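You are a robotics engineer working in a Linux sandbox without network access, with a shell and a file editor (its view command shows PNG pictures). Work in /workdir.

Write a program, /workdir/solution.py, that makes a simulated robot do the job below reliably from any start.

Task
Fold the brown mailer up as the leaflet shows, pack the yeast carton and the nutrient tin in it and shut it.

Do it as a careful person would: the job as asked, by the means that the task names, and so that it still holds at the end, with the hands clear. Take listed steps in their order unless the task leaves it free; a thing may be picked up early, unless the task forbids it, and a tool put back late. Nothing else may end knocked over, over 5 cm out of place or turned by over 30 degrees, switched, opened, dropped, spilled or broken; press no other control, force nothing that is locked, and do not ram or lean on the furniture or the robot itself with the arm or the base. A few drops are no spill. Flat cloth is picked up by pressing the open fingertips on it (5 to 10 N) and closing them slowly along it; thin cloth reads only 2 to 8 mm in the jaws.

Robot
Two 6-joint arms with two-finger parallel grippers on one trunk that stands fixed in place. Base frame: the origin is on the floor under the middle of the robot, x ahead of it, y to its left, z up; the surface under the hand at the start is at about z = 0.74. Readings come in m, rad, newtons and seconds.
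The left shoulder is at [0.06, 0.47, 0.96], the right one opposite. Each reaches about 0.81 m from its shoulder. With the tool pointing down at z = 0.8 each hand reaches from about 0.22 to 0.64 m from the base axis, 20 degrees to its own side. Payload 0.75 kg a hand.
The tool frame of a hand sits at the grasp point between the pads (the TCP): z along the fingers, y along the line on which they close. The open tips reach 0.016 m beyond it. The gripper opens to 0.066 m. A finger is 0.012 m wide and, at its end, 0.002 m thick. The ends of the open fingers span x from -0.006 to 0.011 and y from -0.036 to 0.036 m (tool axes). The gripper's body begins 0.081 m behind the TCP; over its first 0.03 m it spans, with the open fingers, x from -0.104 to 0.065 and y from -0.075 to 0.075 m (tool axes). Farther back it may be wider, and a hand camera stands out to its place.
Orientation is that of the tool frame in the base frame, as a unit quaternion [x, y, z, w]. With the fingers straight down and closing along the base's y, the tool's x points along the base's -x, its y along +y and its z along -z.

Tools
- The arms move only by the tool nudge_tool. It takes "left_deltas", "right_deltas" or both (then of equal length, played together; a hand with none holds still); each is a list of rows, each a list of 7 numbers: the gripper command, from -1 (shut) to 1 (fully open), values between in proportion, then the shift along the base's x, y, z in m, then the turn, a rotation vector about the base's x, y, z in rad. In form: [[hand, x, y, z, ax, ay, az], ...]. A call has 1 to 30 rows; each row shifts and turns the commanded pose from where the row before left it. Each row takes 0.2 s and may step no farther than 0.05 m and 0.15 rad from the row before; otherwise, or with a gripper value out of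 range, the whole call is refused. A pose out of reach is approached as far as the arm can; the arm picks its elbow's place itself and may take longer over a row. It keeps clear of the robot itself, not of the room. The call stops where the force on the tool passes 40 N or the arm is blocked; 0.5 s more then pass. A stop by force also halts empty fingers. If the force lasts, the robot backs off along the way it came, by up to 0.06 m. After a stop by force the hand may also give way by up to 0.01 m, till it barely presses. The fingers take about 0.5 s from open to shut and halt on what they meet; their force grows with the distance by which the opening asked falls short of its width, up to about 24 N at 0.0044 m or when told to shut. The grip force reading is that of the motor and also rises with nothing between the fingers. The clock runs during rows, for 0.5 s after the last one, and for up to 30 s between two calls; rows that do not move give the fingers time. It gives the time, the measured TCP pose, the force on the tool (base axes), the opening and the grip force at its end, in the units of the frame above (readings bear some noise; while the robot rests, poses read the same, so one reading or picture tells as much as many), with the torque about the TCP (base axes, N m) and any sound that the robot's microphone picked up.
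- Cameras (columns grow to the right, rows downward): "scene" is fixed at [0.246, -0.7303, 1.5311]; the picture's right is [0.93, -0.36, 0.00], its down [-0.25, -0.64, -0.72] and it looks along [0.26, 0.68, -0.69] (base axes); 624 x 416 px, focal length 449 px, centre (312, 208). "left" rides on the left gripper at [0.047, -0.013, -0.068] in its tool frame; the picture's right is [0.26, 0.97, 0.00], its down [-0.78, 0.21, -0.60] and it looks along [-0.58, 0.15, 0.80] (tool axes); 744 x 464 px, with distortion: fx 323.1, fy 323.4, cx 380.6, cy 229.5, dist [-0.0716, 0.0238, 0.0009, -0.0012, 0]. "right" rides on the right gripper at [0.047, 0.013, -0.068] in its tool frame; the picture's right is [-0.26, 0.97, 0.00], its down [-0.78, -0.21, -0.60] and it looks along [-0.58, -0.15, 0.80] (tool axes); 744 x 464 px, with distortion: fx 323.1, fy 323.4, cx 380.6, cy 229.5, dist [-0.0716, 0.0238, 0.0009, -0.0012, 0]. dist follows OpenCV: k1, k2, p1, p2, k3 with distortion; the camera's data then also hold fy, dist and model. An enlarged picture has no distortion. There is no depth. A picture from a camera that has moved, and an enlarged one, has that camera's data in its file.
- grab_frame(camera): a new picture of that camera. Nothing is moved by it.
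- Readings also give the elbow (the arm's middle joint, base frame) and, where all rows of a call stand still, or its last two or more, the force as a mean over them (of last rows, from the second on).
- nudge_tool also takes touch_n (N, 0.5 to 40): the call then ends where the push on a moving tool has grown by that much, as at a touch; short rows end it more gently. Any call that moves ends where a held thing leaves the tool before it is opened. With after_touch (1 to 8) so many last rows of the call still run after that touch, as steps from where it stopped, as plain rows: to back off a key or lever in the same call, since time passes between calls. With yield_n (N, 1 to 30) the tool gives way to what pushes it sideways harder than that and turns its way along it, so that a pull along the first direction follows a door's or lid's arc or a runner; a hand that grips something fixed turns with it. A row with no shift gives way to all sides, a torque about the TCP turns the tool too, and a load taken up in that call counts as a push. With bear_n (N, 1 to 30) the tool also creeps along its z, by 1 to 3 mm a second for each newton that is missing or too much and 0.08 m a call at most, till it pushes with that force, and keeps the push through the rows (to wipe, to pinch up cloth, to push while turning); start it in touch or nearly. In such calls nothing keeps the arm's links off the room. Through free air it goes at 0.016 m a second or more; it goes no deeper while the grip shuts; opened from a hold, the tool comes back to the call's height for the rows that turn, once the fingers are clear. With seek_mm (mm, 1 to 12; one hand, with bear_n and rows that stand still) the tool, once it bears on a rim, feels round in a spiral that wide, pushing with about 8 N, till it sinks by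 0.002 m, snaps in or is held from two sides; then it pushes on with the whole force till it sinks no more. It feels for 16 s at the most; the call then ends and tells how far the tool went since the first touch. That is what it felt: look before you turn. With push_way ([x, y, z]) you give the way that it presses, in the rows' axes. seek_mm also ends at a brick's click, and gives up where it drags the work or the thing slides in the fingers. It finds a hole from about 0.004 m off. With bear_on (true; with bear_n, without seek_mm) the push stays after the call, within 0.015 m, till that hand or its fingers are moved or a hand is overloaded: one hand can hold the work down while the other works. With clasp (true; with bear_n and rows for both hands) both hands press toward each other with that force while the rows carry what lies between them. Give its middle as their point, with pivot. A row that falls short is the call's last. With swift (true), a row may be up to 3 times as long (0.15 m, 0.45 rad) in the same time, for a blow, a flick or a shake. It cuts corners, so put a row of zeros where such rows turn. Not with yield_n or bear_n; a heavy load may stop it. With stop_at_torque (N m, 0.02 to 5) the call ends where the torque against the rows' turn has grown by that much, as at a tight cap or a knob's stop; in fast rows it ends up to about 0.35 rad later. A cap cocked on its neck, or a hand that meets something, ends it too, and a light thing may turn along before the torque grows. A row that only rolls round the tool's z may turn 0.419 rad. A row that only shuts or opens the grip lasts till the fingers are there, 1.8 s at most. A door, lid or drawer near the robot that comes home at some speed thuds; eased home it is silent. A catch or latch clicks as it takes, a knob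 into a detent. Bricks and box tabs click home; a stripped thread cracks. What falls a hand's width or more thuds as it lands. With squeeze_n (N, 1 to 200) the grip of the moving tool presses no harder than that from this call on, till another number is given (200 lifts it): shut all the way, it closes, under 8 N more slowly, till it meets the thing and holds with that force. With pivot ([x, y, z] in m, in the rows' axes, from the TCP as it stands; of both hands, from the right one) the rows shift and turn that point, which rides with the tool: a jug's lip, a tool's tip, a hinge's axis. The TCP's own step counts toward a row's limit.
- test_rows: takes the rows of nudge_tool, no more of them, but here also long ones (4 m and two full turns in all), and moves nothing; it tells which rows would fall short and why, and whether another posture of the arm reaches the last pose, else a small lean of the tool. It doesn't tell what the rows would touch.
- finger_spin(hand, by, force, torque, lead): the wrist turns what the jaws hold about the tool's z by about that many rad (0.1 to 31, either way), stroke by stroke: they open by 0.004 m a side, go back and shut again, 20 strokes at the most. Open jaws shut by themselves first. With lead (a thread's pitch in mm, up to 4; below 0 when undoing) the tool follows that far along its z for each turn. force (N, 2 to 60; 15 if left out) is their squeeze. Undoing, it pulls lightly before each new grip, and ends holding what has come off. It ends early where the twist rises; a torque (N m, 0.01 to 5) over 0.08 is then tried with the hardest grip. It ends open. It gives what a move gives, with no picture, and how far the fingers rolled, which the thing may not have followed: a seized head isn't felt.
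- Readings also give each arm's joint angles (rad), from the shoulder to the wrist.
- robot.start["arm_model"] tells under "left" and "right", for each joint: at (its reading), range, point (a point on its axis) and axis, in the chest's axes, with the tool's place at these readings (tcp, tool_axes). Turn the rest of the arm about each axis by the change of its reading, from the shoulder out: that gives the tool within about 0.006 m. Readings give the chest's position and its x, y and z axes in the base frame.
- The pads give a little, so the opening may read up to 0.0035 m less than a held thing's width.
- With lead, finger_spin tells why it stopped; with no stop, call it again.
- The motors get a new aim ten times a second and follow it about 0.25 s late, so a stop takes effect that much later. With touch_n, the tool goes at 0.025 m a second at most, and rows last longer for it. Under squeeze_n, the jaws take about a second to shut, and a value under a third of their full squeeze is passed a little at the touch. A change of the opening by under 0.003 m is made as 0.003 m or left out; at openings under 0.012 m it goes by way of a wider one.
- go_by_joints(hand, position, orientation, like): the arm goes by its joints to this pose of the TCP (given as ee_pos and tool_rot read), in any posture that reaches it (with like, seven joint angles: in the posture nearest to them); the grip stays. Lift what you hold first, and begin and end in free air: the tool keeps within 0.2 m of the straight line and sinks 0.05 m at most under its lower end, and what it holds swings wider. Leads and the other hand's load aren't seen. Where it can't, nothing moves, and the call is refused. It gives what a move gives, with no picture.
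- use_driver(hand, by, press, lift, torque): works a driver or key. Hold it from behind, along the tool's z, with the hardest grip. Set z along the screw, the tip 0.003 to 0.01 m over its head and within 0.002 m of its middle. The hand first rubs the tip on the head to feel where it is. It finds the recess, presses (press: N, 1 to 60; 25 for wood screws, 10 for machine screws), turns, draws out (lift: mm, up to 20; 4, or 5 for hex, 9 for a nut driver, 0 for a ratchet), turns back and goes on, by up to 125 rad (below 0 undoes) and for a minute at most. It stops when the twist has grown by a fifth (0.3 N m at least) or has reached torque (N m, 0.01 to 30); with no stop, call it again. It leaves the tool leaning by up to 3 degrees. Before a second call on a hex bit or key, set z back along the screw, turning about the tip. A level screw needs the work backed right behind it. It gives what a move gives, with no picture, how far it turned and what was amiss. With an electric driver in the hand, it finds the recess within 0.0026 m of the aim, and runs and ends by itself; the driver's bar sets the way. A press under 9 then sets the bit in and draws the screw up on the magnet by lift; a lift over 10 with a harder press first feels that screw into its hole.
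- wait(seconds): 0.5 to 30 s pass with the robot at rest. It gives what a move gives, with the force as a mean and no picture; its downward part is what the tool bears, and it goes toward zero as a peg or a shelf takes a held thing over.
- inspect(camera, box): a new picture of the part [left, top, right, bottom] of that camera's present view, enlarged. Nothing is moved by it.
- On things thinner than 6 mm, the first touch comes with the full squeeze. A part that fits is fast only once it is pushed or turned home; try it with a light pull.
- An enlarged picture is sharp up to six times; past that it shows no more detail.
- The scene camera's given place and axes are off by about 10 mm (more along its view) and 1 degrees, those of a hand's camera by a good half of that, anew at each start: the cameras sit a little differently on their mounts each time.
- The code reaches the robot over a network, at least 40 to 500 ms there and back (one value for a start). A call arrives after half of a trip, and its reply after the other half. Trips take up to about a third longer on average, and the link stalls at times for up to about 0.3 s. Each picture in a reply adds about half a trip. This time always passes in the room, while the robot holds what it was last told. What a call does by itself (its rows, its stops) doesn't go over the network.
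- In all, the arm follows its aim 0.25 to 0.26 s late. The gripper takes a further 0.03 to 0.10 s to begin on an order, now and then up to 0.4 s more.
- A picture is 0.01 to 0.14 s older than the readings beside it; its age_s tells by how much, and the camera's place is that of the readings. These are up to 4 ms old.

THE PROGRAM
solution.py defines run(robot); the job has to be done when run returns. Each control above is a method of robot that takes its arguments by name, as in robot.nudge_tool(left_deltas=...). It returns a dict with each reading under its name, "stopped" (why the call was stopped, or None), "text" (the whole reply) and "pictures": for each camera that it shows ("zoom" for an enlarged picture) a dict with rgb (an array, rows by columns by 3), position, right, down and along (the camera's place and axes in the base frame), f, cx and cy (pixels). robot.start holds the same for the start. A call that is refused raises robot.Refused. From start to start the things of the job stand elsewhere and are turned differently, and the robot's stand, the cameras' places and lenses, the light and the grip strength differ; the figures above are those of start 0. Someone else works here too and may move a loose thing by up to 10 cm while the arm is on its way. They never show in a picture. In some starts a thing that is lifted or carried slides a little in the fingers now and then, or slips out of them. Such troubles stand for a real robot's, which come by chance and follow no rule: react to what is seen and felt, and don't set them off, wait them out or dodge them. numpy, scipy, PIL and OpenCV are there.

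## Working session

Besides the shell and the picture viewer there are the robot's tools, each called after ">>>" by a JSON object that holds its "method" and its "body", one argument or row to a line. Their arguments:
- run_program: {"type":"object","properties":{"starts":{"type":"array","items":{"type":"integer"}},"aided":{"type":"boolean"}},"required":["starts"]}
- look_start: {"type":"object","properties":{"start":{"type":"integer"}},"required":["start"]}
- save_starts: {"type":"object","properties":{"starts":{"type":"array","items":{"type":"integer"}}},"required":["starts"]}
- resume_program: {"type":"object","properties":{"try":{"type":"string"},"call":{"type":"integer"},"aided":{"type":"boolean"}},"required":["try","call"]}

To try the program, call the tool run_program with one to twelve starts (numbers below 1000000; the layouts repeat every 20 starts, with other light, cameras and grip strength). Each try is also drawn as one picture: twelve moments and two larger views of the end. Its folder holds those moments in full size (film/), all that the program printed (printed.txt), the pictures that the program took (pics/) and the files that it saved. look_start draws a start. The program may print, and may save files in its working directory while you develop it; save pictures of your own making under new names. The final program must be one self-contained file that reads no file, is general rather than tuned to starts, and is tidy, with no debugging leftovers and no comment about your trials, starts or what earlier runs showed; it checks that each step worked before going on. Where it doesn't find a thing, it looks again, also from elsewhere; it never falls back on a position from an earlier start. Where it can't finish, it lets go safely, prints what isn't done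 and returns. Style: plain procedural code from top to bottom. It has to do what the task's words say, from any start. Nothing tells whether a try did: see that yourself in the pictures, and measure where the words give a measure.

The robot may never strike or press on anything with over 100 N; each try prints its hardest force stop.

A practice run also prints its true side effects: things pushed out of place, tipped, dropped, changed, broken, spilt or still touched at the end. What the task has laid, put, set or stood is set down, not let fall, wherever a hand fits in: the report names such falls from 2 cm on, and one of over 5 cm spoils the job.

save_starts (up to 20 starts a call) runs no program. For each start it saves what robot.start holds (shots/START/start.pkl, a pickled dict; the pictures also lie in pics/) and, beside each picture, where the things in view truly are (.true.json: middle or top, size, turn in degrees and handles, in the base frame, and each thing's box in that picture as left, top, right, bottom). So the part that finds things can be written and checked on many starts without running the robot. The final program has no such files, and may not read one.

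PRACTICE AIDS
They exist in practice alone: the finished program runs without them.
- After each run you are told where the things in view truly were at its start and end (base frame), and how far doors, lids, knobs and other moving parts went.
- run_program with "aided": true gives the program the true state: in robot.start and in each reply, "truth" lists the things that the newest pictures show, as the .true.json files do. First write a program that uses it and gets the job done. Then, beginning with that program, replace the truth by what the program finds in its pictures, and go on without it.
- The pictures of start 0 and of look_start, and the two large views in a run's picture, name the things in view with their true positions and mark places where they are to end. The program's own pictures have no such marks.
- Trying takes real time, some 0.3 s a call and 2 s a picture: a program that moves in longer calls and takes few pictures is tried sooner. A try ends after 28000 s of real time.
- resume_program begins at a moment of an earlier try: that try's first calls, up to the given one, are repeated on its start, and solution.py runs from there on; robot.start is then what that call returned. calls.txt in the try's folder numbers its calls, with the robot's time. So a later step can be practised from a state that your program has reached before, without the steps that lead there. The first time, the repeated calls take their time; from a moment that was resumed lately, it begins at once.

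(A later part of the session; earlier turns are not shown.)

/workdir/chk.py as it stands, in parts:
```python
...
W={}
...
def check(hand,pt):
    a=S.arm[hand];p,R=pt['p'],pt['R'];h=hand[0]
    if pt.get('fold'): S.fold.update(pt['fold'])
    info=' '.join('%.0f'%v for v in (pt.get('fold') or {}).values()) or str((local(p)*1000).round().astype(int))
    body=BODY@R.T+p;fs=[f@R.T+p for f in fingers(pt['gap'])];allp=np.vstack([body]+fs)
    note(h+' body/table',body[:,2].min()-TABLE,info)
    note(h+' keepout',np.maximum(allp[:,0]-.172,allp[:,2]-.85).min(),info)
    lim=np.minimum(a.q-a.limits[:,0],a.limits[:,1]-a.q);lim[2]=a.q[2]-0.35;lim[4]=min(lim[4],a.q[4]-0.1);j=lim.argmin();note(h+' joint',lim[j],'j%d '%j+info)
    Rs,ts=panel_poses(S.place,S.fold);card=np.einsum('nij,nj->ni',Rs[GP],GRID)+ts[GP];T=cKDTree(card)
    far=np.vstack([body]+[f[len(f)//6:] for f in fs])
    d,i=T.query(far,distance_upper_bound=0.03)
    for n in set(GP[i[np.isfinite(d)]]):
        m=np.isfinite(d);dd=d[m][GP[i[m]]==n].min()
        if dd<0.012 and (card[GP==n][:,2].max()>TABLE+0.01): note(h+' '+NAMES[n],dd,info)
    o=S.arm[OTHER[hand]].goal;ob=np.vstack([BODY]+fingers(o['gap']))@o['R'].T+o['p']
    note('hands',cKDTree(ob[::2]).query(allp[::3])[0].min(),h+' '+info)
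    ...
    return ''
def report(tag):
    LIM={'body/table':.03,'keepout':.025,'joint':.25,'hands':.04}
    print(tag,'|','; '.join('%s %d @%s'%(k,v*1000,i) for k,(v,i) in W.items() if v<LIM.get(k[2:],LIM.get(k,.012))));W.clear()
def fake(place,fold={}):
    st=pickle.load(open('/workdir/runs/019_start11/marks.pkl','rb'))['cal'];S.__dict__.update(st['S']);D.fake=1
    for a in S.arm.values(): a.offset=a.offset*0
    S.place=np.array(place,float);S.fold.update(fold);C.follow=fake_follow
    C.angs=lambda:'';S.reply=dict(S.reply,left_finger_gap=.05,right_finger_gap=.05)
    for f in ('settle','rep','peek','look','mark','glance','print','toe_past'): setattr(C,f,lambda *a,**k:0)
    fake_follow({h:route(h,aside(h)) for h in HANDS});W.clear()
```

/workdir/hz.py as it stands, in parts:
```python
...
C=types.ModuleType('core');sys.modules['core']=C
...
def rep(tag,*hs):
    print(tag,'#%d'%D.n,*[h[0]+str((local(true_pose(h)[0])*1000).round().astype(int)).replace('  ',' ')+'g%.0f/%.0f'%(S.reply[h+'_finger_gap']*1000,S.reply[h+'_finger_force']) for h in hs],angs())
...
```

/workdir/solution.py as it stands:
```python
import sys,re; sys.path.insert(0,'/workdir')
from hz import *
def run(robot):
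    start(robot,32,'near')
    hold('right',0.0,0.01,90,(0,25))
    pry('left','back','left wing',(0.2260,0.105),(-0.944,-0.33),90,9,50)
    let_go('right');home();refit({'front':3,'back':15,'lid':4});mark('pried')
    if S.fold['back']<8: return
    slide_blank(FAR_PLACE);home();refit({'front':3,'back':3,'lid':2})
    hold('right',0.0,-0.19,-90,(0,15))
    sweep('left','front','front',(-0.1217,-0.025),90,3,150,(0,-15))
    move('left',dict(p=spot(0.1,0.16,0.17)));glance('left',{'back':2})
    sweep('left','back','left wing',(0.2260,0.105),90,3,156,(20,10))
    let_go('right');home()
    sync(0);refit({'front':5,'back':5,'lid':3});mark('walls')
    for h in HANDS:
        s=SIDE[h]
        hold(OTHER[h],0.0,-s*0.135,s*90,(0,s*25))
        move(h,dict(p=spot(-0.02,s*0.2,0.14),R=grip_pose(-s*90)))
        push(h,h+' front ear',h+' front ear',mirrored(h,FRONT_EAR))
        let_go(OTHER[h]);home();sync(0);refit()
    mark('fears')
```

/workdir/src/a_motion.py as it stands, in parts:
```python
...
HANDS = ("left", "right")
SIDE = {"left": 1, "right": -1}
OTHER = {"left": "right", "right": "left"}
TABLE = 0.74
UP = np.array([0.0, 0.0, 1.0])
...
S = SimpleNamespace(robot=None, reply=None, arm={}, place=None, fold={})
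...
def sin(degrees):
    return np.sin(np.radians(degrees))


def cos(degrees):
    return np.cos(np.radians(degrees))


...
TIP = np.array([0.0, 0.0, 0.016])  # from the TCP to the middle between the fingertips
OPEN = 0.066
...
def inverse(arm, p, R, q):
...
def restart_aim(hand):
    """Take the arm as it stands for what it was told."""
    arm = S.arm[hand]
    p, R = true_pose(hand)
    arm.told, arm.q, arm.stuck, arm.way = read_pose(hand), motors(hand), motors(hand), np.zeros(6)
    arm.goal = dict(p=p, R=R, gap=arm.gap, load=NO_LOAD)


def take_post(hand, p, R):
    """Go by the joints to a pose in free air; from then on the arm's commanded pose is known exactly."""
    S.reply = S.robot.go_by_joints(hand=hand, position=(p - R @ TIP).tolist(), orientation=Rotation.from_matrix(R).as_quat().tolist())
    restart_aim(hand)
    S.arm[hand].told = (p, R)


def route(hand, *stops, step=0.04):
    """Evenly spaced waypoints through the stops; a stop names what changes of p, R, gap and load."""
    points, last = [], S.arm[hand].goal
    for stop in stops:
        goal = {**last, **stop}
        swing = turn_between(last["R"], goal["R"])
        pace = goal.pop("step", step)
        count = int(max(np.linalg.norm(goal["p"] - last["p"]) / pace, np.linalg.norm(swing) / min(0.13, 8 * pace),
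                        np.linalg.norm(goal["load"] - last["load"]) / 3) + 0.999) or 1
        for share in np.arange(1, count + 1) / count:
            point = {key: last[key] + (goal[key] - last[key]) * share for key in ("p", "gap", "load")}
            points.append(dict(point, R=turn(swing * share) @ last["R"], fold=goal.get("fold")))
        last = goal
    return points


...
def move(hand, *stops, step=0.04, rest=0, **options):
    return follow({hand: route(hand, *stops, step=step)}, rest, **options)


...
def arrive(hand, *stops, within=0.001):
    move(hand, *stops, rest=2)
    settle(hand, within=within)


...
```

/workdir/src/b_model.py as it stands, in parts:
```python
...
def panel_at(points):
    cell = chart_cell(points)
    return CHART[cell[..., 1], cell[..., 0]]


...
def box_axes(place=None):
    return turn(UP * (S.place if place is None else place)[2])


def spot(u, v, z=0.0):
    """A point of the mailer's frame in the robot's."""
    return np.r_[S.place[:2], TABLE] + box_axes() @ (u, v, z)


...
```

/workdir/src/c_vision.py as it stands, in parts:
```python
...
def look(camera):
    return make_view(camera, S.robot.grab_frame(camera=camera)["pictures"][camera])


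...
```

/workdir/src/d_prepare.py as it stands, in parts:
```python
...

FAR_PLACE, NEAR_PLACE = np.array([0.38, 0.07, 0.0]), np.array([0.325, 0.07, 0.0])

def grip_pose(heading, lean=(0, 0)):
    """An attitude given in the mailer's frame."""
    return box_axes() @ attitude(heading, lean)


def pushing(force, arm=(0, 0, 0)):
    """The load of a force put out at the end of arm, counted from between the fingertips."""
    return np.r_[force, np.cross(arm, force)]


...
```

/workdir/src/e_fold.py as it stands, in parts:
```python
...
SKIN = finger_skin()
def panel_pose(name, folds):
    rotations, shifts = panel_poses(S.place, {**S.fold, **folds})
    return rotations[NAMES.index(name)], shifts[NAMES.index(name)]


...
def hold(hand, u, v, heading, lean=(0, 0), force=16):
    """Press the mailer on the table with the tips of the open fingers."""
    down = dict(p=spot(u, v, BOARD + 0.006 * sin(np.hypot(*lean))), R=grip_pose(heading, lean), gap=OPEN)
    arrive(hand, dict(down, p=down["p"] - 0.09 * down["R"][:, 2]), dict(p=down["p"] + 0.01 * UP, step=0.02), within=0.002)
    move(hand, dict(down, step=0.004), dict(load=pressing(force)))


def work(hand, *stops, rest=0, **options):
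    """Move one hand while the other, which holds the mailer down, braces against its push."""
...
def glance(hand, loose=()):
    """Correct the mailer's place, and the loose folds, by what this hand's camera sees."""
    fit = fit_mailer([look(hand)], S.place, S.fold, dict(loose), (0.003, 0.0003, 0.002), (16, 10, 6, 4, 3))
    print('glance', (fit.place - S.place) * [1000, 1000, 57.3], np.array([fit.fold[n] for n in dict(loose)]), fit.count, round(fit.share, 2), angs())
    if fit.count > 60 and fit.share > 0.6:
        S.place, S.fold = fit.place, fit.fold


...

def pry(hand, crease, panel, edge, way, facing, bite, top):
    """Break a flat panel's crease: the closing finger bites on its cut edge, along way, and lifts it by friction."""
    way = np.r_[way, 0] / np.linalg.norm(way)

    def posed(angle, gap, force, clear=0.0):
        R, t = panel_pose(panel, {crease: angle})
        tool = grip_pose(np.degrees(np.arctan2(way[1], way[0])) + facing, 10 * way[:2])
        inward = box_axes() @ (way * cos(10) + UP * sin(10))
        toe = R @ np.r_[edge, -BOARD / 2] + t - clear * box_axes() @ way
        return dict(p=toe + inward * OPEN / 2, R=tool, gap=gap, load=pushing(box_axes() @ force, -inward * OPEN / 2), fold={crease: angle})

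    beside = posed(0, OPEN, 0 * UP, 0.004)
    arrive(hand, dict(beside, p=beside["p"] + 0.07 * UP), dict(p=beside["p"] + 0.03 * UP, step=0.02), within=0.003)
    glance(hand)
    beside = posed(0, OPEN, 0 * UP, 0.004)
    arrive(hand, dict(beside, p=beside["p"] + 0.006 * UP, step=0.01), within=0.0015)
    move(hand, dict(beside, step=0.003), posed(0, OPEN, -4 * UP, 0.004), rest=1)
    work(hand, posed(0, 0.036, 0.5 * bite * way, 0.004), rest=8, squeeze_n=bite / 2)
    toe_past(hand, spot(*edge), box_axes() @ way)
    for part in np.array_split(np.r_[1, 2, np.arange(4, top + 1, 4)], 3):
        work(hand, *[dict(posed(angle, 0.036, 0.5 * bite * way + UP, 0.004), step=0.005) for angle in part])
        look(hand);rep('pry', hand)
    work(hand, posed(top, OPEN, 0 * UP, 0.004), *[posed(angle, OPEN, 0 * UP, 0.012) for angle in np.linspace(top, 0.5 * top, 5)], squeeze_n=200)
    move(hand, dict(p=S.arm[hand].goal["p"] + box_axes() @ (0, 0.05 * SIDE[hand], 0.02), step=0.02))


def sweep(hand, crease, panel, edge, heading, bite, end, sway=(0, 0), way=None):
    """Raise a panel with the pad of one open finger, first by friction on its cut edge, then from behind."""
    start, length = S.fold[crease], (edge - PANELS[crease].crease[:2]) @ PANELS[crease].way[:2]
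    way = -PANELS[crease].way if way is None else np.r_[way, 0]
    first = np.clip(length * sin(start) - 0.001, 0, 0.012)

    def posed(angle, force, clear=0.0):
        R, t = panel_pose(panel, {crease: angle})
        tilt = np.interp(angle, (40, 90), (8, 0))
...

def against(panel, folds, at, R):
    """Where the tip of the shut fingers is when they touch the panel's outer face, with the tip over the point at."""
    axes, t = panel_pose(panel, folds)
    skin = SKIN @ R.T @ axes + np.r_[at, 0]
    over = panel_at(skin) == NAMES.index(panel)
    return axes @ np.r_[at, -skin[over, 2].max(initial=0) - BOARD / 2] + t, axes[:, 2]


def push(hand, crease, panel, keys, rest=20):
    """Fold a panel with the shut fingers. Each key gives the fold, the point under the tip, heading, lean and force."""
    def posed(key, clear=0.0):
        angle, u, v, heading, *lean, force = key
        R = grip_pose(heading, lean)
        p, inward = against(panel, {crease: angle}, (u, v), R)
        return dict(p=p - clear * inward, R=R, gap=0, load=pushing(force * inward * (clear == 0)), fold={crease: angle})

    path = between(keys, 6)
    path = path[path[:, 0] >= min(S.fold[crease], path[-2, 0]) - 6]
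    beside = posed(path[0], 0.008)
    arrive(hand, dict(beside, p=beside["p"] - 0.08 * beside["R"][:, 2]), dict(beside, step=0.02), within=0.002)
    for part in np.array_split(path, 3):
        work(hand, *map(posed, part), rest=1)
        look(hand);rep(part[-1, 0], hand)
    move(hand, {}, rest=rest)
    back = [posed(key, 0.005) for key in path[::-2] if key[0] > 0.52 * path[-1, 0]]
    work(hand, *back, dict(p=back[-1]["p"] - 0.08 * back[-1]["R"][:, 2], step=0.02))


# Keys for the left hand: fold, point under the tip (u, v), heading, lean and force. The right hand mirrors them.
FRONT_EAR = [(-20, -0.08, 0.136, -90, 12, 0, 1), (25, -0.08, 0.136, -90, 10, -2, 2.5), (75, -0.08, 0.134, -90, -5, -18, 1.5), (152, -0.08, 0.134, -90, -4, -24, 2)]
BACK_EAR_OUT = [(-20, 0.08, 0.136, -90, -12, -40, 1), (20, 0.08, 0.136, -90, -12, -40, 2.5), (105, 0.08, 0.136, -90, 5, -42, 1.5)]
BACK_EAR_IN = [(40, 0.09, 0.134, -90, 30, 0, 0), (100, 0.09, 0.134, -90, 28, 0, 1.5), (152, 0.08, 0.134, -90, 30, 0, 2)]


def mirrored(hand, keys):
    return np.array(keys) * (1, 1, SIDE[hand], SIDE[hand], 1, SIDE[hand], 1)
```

>>> {"method": "resume_program", "body": {
  "try": "032_start0",
  "call": 97,
  "aided": true
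}}

```text
start 0: the program ran to its end; ended at 384 s after 105 calls; force stops 1, the hardest at 40 N; side effects: none; picture: runs/034_start0/film.png
truly, at the start (base frame, m): brown mailer middle [0.336, 0.055, 0.741], turned -100.0 degrees; yeast carton middle [0.536, 0.36, 0.749], turned -179.0 degrees; brown mailer inside top [0.34, 0.054, 0.743], turned -100.0 degrees; nutrient tin middle [0.466, -0.263, 0.749], turned 156.0 degrees; brown mailer left outer wall middle [0.357, 0.177, 0.741], turned to 0.0 degrees (shut 90.0, open 0.0); brown mailer left front ear middle [0.267, 0.186, 0.741], turned to -0.0 degrees (shut 90.0, open 0.0); brown mailer left wall top middle [0.363, 0.21, 0.741], turned to 0.0 degrees (shut 90.0, open 0.0); brown mailer left inner wall middle [0.369, 0.243, 0.741], turned to 0.0 degrees (shut 90.0, open 0.0); brown mailer front wall middle [0.245, 0.071, 0.741], turned to 0.0 degrees (shut 90.0, open 0.0); brown mailer left back ear middle [0.445, 0.155, 0.741], turned to 0.0 degrees (shut 90.0, open 0.0); brown mailer right outer wall middle [0.314, -0.067, 0.741], turned to 0.0 degrees (shut 90.0, open 0.0); brown mailer right front ear middle [0.226, -0.045, 0.741], turned to -0.0 degrees (shut 90.0, open 0.0); brown mailer right wall top middle [0.309, -0.101, 0.741], turned to 0.0 degrees (shut 90.0, open 0.0); brown mailer right inner wall middle [0.303, -0.134, 0.741], turned to 0.0 degrees (shut 90.0, open 0.0); brown mailer back wall middle [0.427, 0.039, 0.741], turned to -0.0 degrees (shut 90.0, open 0.0); brown mailer right back ear middle [0.405, -0.076, 0.741], turned to 0.0 degrees (shut 90.0, open 0.0)
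truly, at the end (base frame, m): brown mailer middle [0.45, 0.069, 0.751], turned -83.0 degrees; yeast carton middle [0.536, 0.36, 0.749], turned -179.0 degrees; brown mailer inside top [0.455, 0.07, 0.752], turned -83.0 degrees; nutrient tin middle [0.466, -0.263, 0.749], turned 156.0 degrees; brown mailer left front ear middle [0.377, 0.178, 0.79], turned to -1.3 degrees (shut 90.0, open 0.0); brown mailer left inner wall middle [0.427, 0.259, 0.753], turned to 1.1 degrees (shut 90.0, open 0.0); brown mailer right front ear middle [0.412, -0.053, 0.79], turned to 11.7 degrees (shut 90.0, open 0.0); brown mailer left wall top middle [0.431, 0.226, 0.751], turned to 0.9 degrees (shut 90.0, open 0.0); brown mailer left outer wall middle [0.435, 0.192, 0.751], turned to 0.0 degrees (shut 90.0, open 0.0); brown mailer right inner wall middle [0.475, -0.12, 0.753], turned to 1.0 degrees (shut 90.0, open 0.0); brown mailer right wall top middle [0.47, -0.087, 0.752], turned to 1.0 degrees (shut 90.0, open 0.0); brown mailer right outer wall middle [0.466, -0.054, 0.751], turned to 0.5 degrees (shut 90.0, open 0.0); brown mailer front wall middle [0.392, 0.062, 0.791], turned to 85.2 degrees (shut 90.0, open 0.0); brown mailer left back ear middle [0.525, 0.197, 0.742], turned to 1.3 degrees (shut 90.0, open 0.0); brown mailer right back ear middle [0.554, -0.036, 0.742], turned to 1.2 degrees (shut 90.0, open 0.0); mailer leaflet middle [0.655, -0.31, 0.873], turned -82.0 degrees
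truly, parts that move: brown mailer left outer wall turns from 90 (shut) to 0 (open) degrees: 0 at the start, -5.9 to 3.1 on the way, 0 at the end; brown mailer left front ear turns from 90 (shut) to 0 (open) degrees: -0 at the start, -13.7 to 17.8 on the way, -1.3 at the end; brown mailer left wall top turns from 90 (shut) to 0 (open) degrees: 0 at the start, 0 to 4.2 on the way, 0.9 at the end; brown mailer left inner wall turns from 90 (shut) to 0 (open) degrees: 0 at the start, 0 to 1.2 on the way, 1.1 at the end; brown mailer front wall turns from 90 (shut) to 0 (open) degrees: 0 at the start, 0 to 142.8 on the way, 85.2 at the end; brown mailer left back ear turns from 90 (shut) to 0 (open) degrees: 0 at the start, 0 to 2.3 on the way, 1.3 at the end; brown mailer right outer wall turns from 90 (shut) to 0 (open) degrees: 0 at the start, -12.3 to 1.4 on the way, 0.5 at the end; brown mailer right front ear turns from 90 (shut) to 0 (open) degrees: -0 at the start, -13.7 to 28.2 on the way, 11.7 at the end
RESUME MISMATCH: use call 97 165.5 164.9
glance [1.4 0.  0. ] [] 144 0.88 F=18 @332,68,1
toe [225.3 105.2  -0.6] past 0.6 g57.1/4
pry #111 l[195 96 38]g57/3 B=7 F=18 Lid=6 llw=4 @331,68,1
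pry #113 l[174 98 96]g48/3 B=24 F=18 Lid=15 llw=7 @331,68,1
pry #115 l[146 96 132]g36/1 B=7 F=18 Lid=1 @331,68,1
fit [333.4  68.9   1.5] [17.4  9.1  1.5] 832 1.0 F=18 @330,66,1
MARK pried #121 t=206
fit [378.8  70.3   0.6] [17.5  9.8  2. ] 897 1.0 F=18 @376,68,1
100 #139 l[-24 -26 49]g66/1 B=10 F=94 @378,67,0
150 #141 l[ 9 -26 31]g66/2 B=10 F=141 Lid=2 lfe=-7 rfe=-7 @378,67,0
glance [ 3.8  0.5 -0.5] [9.4] 184 0.8 F=85 @378,67,0
100 #152 l[ 0 102 151]g65/0 F=85 @376,68,1
156 #154 l[-110 102  60]g65/0 F=85 @376,68,1
sync #160 B=8 F=85 Lid=2 @377,67,0 tilt8 unseen ['B', 'Lid', 'Tk', 'rlw']
fit [386.   69.9   0.4] [86.7 -4.3  6.3] 643 0.71 F=85 @377,67,0 tilt8
MARK walls #162 t=311
47.22222222222222 #170 l[-43 135 20]g0/19 B=8 F=112 lfe=18 low=-6 lwt=4 rfe=-4 row=1 @380,67,-1 tilt1
98.6923076923077 #172 l[-24 88 21]g0/19 B=8 F=117 lfe=5 liw=1 low=-2 rbe=1 rfe=-3 @401,66,-7
152.0 #174 l[-40 54 19]g0/19 B=8 F=109 lfe=5 liw=1 rbe=1 rfe=-1 @401,66,-7
sync #179 B=8 F=85 Lid=2 lfe=6 liw=1 rbe=1 rfe=-1 @403,66,-8 tilt9 unseen ['B', 'Lid', 'Tk', 'llw']
fit [409.4  66.5  -7.6] [] 180 0.19 F=85 lfe=6 liw=1 rbe=1 rfe=-1 @403,66,-8 tilt9
47.22222222222222 #191 r[ -45 -132  19]g0/19 B=9 F=111 lbe=1 lfe=-10 liw=1 low=2 rbe=1 rfe=20 riw=2 row=-7 rwt=3 @404,65,-8 tilt2
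STOP #192 stopped in row 10 (right hand): the force on the tool passed its limit at 40 N (the readings are from after the stop); t
98.6923076923077 #193 r[ -28 -102  19]g0/19 B=9 F=114 lbe=2 lfe=-10 liw=1 low=3 rbe=1 rfe=28 riw=3 row=-12 rwt=6 @422,68,-2 tilt3
152.0 #195 r[-36 -51 35]g0/19 B=9 F=85 lbe=1 lfe=-1 liw=1 rfe=12 riw=1 rwt=1 @445,73,5 tilt1
sync #200 B=9 F=85 Lid=2 lbe=1 lfe=-1 liw=1 rbe=1 rfe=12 riw=1 rwt=1 @450,69,7 tilt9 unseen ['B', 'Lid', 'Tk', 'llw', 'rlw']
fit [416.1  80.2  -5.6] [] 102 0.11 F=85 lbe=1 lfe=-1 liw=1 rbe=1 rfe=12 riw=1 rwt=1 @450,69,7 tilt9
MARK fears #202 t=383
```

```bash
cd /workdir
python3 - <<'E'
s=open('src/a_motion.py').read()
a=s.index('def take_post(');b=s.index('def route(')
s=s[:a]+'''def take_post(hand, p, R, wrist=1):
    """Go by the joints to a pose in free air, the wrist bent the usual way (1) or the other (-1).
    From then on the arm's commanded pose is known exactly."""
    arm = S.arm[hand]
    q = inverse(arm, p, R, np.array([-SIDE[hand] * 0.8, 0.3, 1.4, 0, 1, 0]))
    if q[4] * wrist < 0:
        q[3:] = q[3] + np.pi, -q[4], q[5] + np.pi
    like = np.insert((q + np.pi) % (2 * np.pi) - np.pi, 2, 0)
    S.reply = S.robot.go_by_joints(hand=hand, position=(p - R @ TIP).tolist(), orientation=Rotation.from_matrix(R).as_quat().tolist(), like=like.tolist())
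    restart_aim(hand)
    arm.told = (p, R)


'''+s[b:]
open('src/a_motion.py','w').write(s)

s=open('src/e_fold.py').read()
a=s.index('def pry(');b=s.index('def sweep(')
s=s[:a]+'''def pry(hand, crease, panel, edge, way, facing, bite, top):
    """Raise a panel: the closing finger bites on its cut edge, along way, and lifts it by friction."""
    way = np.r_[way, 0] / np.linalg.norm(way)

    def rim(angle):
        R, t = panel_pose(panel, {crease: angle})
        return R @ np.r_[edge, -BOARD / 2] + t

    def posed(angle, gap, force, clear=0.004):
        tool = grip_pose(np.degrees(np.arctan2(way[1], way[0])) + facing, 10 * way[:2])
        inward = box_axes() @ (way * cos(10) + UP * sin(10))
        toe = rim(angle) + under * tool[:, 2] - clear * box_axes() @ way
        return dict(p=toe + inward * OPEN / 2, R=tool, gap=gap, load=pushing(box_axes() @ force, -inward * OPEN / 2), fold={crease: angle})

    under = 0
    beside = posed(S.fold[crease], OPEN, 0 * UP)
    arrive(hand, dict(beside, p=beside["p"] + 0.06 * UP), dict(p=beside["p"] + 0.03 * UP, step=0.02), within=0.003)
    glance(hand, {crease: 4})
    start = S.fold[crease]
    under = np.clip(rim(start)[2] - TABLE, 0, 0.018)
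    beside = posed(start, OPEN, 0 * UP)
    arrive(hand, dict(beside, p=beside["p"] + 0.006 * UP, step=0.01), within=0.0015)
    move(hand, dict(beside, step=0.003), posed(start, OPEN, -4 * UP * (under < 0.004)), rest=1)
    work(hand, posed(start, 0.03, 0.5 * bite * way), rest=8, squeeze_n=bite / 2)
    top = top if under > 0.004 else 32
    for part in np.array_split(np.r_[start + 1, start + 2, np.arange(start + 4, top + 1, 4)], 1 + (top > 40)):
        work(hand, *[dict(posed(angle, 0.03, 0.5 * bite * way + UP), step=0.005) for angle in part], rest=3)
        look(hand);rep('pry', hand)
    work(hand, *[posed(angle, OPEN, 0 * UP, 0.008) for angle in np.linspace(top, 0.5 * top, 5)], squeeze_n=200)
    move(hand, dict(p=S.arm[hand].goal["p"] + box_axes() @ (0, 0.05 * SIDE[hand], 0.02), step=0.02))


'''+s[b:]
a=s.index('def against(')
s=s[:a]+'''def pinching(panel, folds, at, toward, facing):
    """The hand's pose with a panel between its pads: the tips at a point of the flat blank, the fingers pointing toward."""
    R, t = panel_pose(panel, folds)
    y, z = facing * UP, np.array([cos(toward), sin(toward), 0])
    return dict(p=R @ np.r_[at, 0] + t, R=R @ np.c_[np.cross(y, z), y, z], fold=folds)


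def twist(hand, panel, at, toward, facing, top, wrist=1):
    """Pinch a flap, turn it about its crease, hold it there to set, and ease it back to where it rests."""
    def posed(angle):
        return pinching(panel, {panel: angle}, at, toward, facing)

    start = posed(S.fold[panel])
    before = dict(start, p=start["p"] - 0.045 * start["R"][:, 2], gap=0.03)
    if wrist < 0:
        take_post(hand, start["p"] - 0.06 * start["R"][:, 2] + 0.06 * UP, start["R"], wrist)
    arrive(hand, dict(before, p=before["p"] + 0.06 * UP), before, within=0.003)
    glance(hand, {PANELS[panel].parent: 3, panel: 5})
    first = S.fold[panel]
    arrive(hand, dict(posed(first), step=0.01), within=0.0015)
    move(hand, dict(gap=0), rest=4)
    for part in np.array_split(np.linspace(first, top, 24), 2):
        move(hand, *map(posed, part), rest=1)
        look(hand);rep(part[-1], hand)
    move(hand, {}, rest=18)
    move(hand, *map(posed, np.linspace(top, 0.62 * (top - 5), 9)))
    move(hand, dict(gap=0.024), rest=3)
    end = S.arm[hand].goal
    move(hand, dict(p=end["p"] - 0.03 * end["R"][:, 2], step=0.015), dict(p=end["p"] - 0.03 * end["R"][:, 2] + 0.06 * UP))


def fold_ear(hand, wall, top=152):
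    s = SIDE[hand]
    if wall == "front":
        twist(hand, hand + " front ear", (-0.0995, s * 0.132), s * 12, -s * FA, top)
    else:
        twist(hand, hand + " back ear", (0.102, s * 0.130), 180 + s * LB, -s * FB, top, -1)


FA,FB,LB=1,1,48
'''
open('src/e_fold.py','w').write(s)

s=open('chk.py').read()
s=s.replace("lim[4]=min(lim[4],a.q[4]-0.1);","lim[4]=min(lim[4],abs(a.q[4])-0.1);")
s=s.replace("C.follow=fake_follow","C.follow=fake_follow;C.take_post=fake_post")
s=s.replace("def report(","""def fake_post(hand,p,R,wrist=1):
    a=S.arm[hand];q=inverse(a,p,R,np.array([-SIDE[hand]*0.8,0.3,1.4,0,1,0]))
    if q[4]*wrist<0: q[3:]=q[3]+np.pi,-q[4],q[5]+np.pi
    a.q=a.stuck=(q+np.pi)%(2*np.pi)-np.pi;a.told=(p,R);a.goal=dict(a.goal,p=p,R=R)
def report(""")
open('chk.py','w').write(s)
E
cat > t5.py <<'E'
from chk import *
for e in ('front','back'):
 for C.FA in (1,-1):
  C.FB=C.FA
  for h in HANDS[:]:
    fake(NEAR_PLACE,{'front':86,'back':86,'left front ear':90*(e=='back'),'right front ear':90*(e=='back')})
    o=OTHER[h];s=SIDE[h]
    C.hold(o,0.0,-s*0.19,s*90,(0,s*20));W.clear()
    C.fold_ear(h,e);report(h+e+str(C.FA)+str(S.arm[h].q))
E
python3 t5.py
```

```text
leftfront1[ 1.1  0.2  2.  -0.3  0.9  1.2] | l keepout 15 @0; l left front ear 0 @79; l front 2 @152
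rightfront1[ 1.2  0.5  1.4 -0.3  1.1  1.3] | r keepout 15 @0; r joint 223 @j5 0; r right front ear 0 @46; r front 2 @152
leftfront-1[ 1.1  0.2  2.  -0.3  0.9 -1.9] | l keepout 9 @73; l joint -57 @j5 152; l left front ear 0 @139; l front 2 @152
rightfront-1[ 1.2  0.5  1.4 -0.3  1.1 -1.8] | r keepout 9 @73; r joint 82 @j5 152; r right front ear 0 @119; r front 2 @152
leftback1[ 1.2  0.2  2.1  2.  -0.8 -1.1] | l keepout 15 @91; l joint 201 @j4 152; hands 2 @l 152; l left back ear 4 @99; l left front ear 6 @99; l front 0 @114; l lid 0 @144; l tuck 2 @152
rightback1[ 1.3  0.6  1.5  2.2 -1.  -1.3] | r keepout 15 @91; r joint -163 @j1 129; r right back ear 4 @33; r right front ear 6 @99; r front 0 @114; r REACH -1000 @[ 34.8 -63.1  43.9]{'right back ear': np.float64(132.17391304347825)}
leftback-1[ 1.2  0.2  2.1  2.  -0.8 -4.2] | l keepout -14 @91; l joint -1186 @j5 91; hands 3 @l 152; l left back ear 7 @114; l left front ear 6 @99; l front 0 @139; l right front ear 1 @145; l lid 0 @144
rightback-1[ 1.3  0.6  1.5  2.2 -1.  -4.5] | r keepout -14 @91; r joint -1399 @j5 91; r right back ear 7 @114; r right front ear 6 @99; r front 1 @129; r REACH -1000 @[ 34.8 -63.1  43.9]{'right back ear': np.float64(132.17391304347825)}
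```

```bash
cd /workdir && python3 - <<'E'
s=open('src/e_fold.py').read()
a=s.index('def fold_ear(')
s=s[:a]+'''def against(panel, folds, at, R):
    """Where the tip of the shut fingers is when they touch the panel's outer face, with the tip over the point at."""
    axes, t = panel_pose(panel, folds)
    skin = SKIN @ R.T @ axes + np.r_[at, 0]
    over = panel_at(skin) == NAMES.index(panel)
    return axes @ np.r_[at, -skin[over, 2].max(initial=0) - BOARD / 2] + t, axes[:, 2]


def push(hand, panel, at, R, top, force):
    """Fold a flap further with the shut fingers, hold it there to set, and ease it back."""
    def posed(angle, clear=0.0):
        p, inward = against(panel, {panel: angle}, at, R)
        return dict(p=p - clear * inward, R=R, gap=0, load=pushing(force * inward * (clear == 0)), fold={panel: angle})

    beside = posed(S.fold[panel], 0.009)
    arrive(hand, dict(beside, p=beside["p"] + 0.09 * UP), dict(p=beside["p"] + 0.04 * UP), within=0.003)
    glance(hand, {PANELS[panel].parent: 3, panel: 8})
    arrive(hand, dict(posed(S.fold[panel], 0.009), step=0.02), within=0.002)
    work(hand, *map(posed, np.linspace(S.fold[panel], top, 16)), rest=20)
    look(hand);rep(top, hand)
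    back = [posed(angle, 0.006) for angle in np.linspace(top, 0.55 * top, 8)]
    work(hand, *back, dict(p=back[-1]["p"] + 0.08 * UP, step=0.02))


def fold_ear(hand, wall, top=152):
    s, ear = SIDE[hand], f"{hand} {wall} ear"
    if wall == "front":
        twist(hand, ear, (-0.0995, s * 0.132), s * 12, -s, top)
    else:
        twist(hand, ear, (0.102, s * 0.130), 180 + s * LB, -s, TB, -1)
        S.fold[ear] = 0.62 * (TB - 5)
        take_post(hand, spot(0, s * 0.15, 0.15), grip_pose(-s * 90, (30, 0)))
        push(hand, ear, (0.09, s * 0.134), grip_pose(-s * 90, (30, 0)), top, 1)


LB,TB=46,95
'''
open('src/e_fold.py','w').write(s)
E
sed -i 's/np.array(\[0.325, 0.07, 0.0\])/np.array([0.332, 0.07, 0.0])/' src/d_prepare.py
cat > t5.py <<'E'
from chk import *
for fe in (0,90):
 for C.LB in (44,48):
  for h in HANDS[:]:
    fake(NEAR_PLACE,{'front':86,'back':86,'left front ear':fe,'right front ear':fe})
    o=OTHER[h];s=SIDE[h]
    C.hold(o,0.0,-s*0.19,s*90,(0,s*20));W.clear()
    C.fold_ear(h,'back');report(h+str((fe,C.LB)))
fake(NEAR_PLACE,dict(back=7))
C.hold('right',0.0,0.01,90,(0,25));report('hold')
C.pry('left','back','left wing',(0.2260,0.105),(-0.944,-0.33),90,8,68);report('back')
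E
python3 t5.py
```

```text
left(0, 44) | l joint 23 @j4 56; l left back ear 2 @88; l left wing 8 @56
right(0, 44) | r joint -1 @j4 41; r right back ear 2 @88; r right wing 8 @56
left(0, 48) | l joint 91 @j4 56; l left back ear 2 @88; l left front ear 11 @75; l front 10 @95; l left wing 8 @56
right(0, 48) | r joint 118 @j4 41; r right back ear 2 @88; r right front ear 11 @75; r front 10 @95; r right wing 8 @56
left(90, 44) | l joint 23 @j4 56; l left back ear 2 @88; l left front ear 5 @103; l left wing 8 @56
right(90, 44) | r joint -1 @j4 41; r right back ear 2 @88; r right front ear 5 @103; r right wing 8 @56
left(90, 48) | l joint 91 @j4 56; l left back ear 2 @88; l left front ear 5 @103; l front 10 @95; l left wing 8 @56
right(90, 48) | r joint 118 @j4 41; r right back ear 2 @88; r right front ear 5 @103; r front 10 @95; r right wing 8 @56
hold | 
back | l joint 128 @j1 7; l left wing 0 @63; l lid 5 @67; l tuck 5 @68
```

```bash
cd /workdir && ls -la && ls src runs | tail -60 && wc -l src/*.py hz.py chk.py solution.py
```

```text
total 152
drwxr-xr-x  9 agent agent 4096 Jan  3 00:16 .
drwxr-xr-x 22 root  root  4096 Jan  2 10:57 ..
drwxr-xr-x  2 agent agent 4096 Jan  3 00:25 __pycache__
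-rw-r--r--  1 agent agent 1785 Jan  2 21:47 ba.py
-rw-r--r--  1 agent agent 1406 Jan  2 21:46 cal1.py
-rw-r--r--  1 agent agent 2067 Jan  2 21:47 cal2.py
-rw-r--r--  1 agent agent 3754 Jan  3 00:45 chk.py
-rw-r--r--  1 agent agent 6833 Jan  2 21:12 dev.py
-rw-r--r--  1 agent agent  742 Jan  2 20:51 fitj.py
-rw-r--r--  1 agent agent  584 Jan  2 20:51 fitj2.py
-rw-r--r--  1 agent agent  987 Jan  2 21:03 fitj3.py
-rw-r--r--  1 agent agent 5926 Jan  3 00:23 hz.py
-rw-r--r--  1 agent agent 1925 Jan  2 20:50 kin.py
-rw-r--r--  1 agent agent  715 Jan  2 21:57 lg.py
drwxr-xr-x  2 agent agent 4096 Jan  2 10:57 pics
-rw-r--r--  1 agent agent  576 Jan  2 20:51 rect.py
drwxr-xr-x 36 agent agent 4096 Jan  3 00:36 runs
-rwxr-xr-x  1 agent agent  177 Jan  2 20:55 sh.sh
drwxr-xr-x 22 agent agent 4096 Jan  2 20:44 shots
-rw-r--r--  1 agent agent 1019 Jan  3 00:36 solution.py
drwxr-xr-x  2 agent agent 4096 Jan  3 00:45 src
drwxr-xr-x  3 agent agent 4096 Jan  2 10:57 start0
-rw-r--r--  1 agent agent  871 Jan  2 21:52 t1.py
-rw-r--r--  1 agent agent  752 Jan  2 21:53 t2.py
-rw-r--r--  1 agent agent  856 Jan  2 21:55 t3.py
-rw-r--r--  1 agent agent  680 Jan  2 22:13 t4.py
-rw-r--r--  1 agent agent  455 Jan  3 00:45 t5.py
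-rw-r--r--  1 agent agent  490 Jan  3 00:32 t6.py
-rw-r--r--  1 agent agent  754 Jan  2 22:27 t7.py
-rw-r--r--  1 agent agent  704 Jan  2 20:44 tools_sheet.py
-rw-r--r--  1 agent agent  859 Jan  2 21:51 top.py
drwxr-xr-x  2 agent agent 4096 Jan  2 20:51 v
-rw-r--r--  1 agent agent 7562 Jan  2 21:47 vis.py
runs:
002_start6
003_start15
004_start15
005_start15
006_start15
007_start8
008_start8
009_start8
010_start8
011_start8
012_start8
013_start8
014_start8
015_start8
016_start8
017_start15
017_start9
018_start11
019_start11
020_start11
021_start11
022_start11
023_start0
024_start0
025_start0
026_start0
027_start0
028_start0
029_start0
030_start0
031_start0
032_start0
033_start0
034_start0

src:
a_motion.py
b_model.py
c_vision.py
d_prepare.py
e_fold.py
  205 src/a_motion.py
  110 src/b_model.py
  196 src/c_vision.py
   71 src/d_prepare.py
  230 src/e_fold.py
   83 hz.py
   58 chk.py
   22 solution.py
  975 total
```

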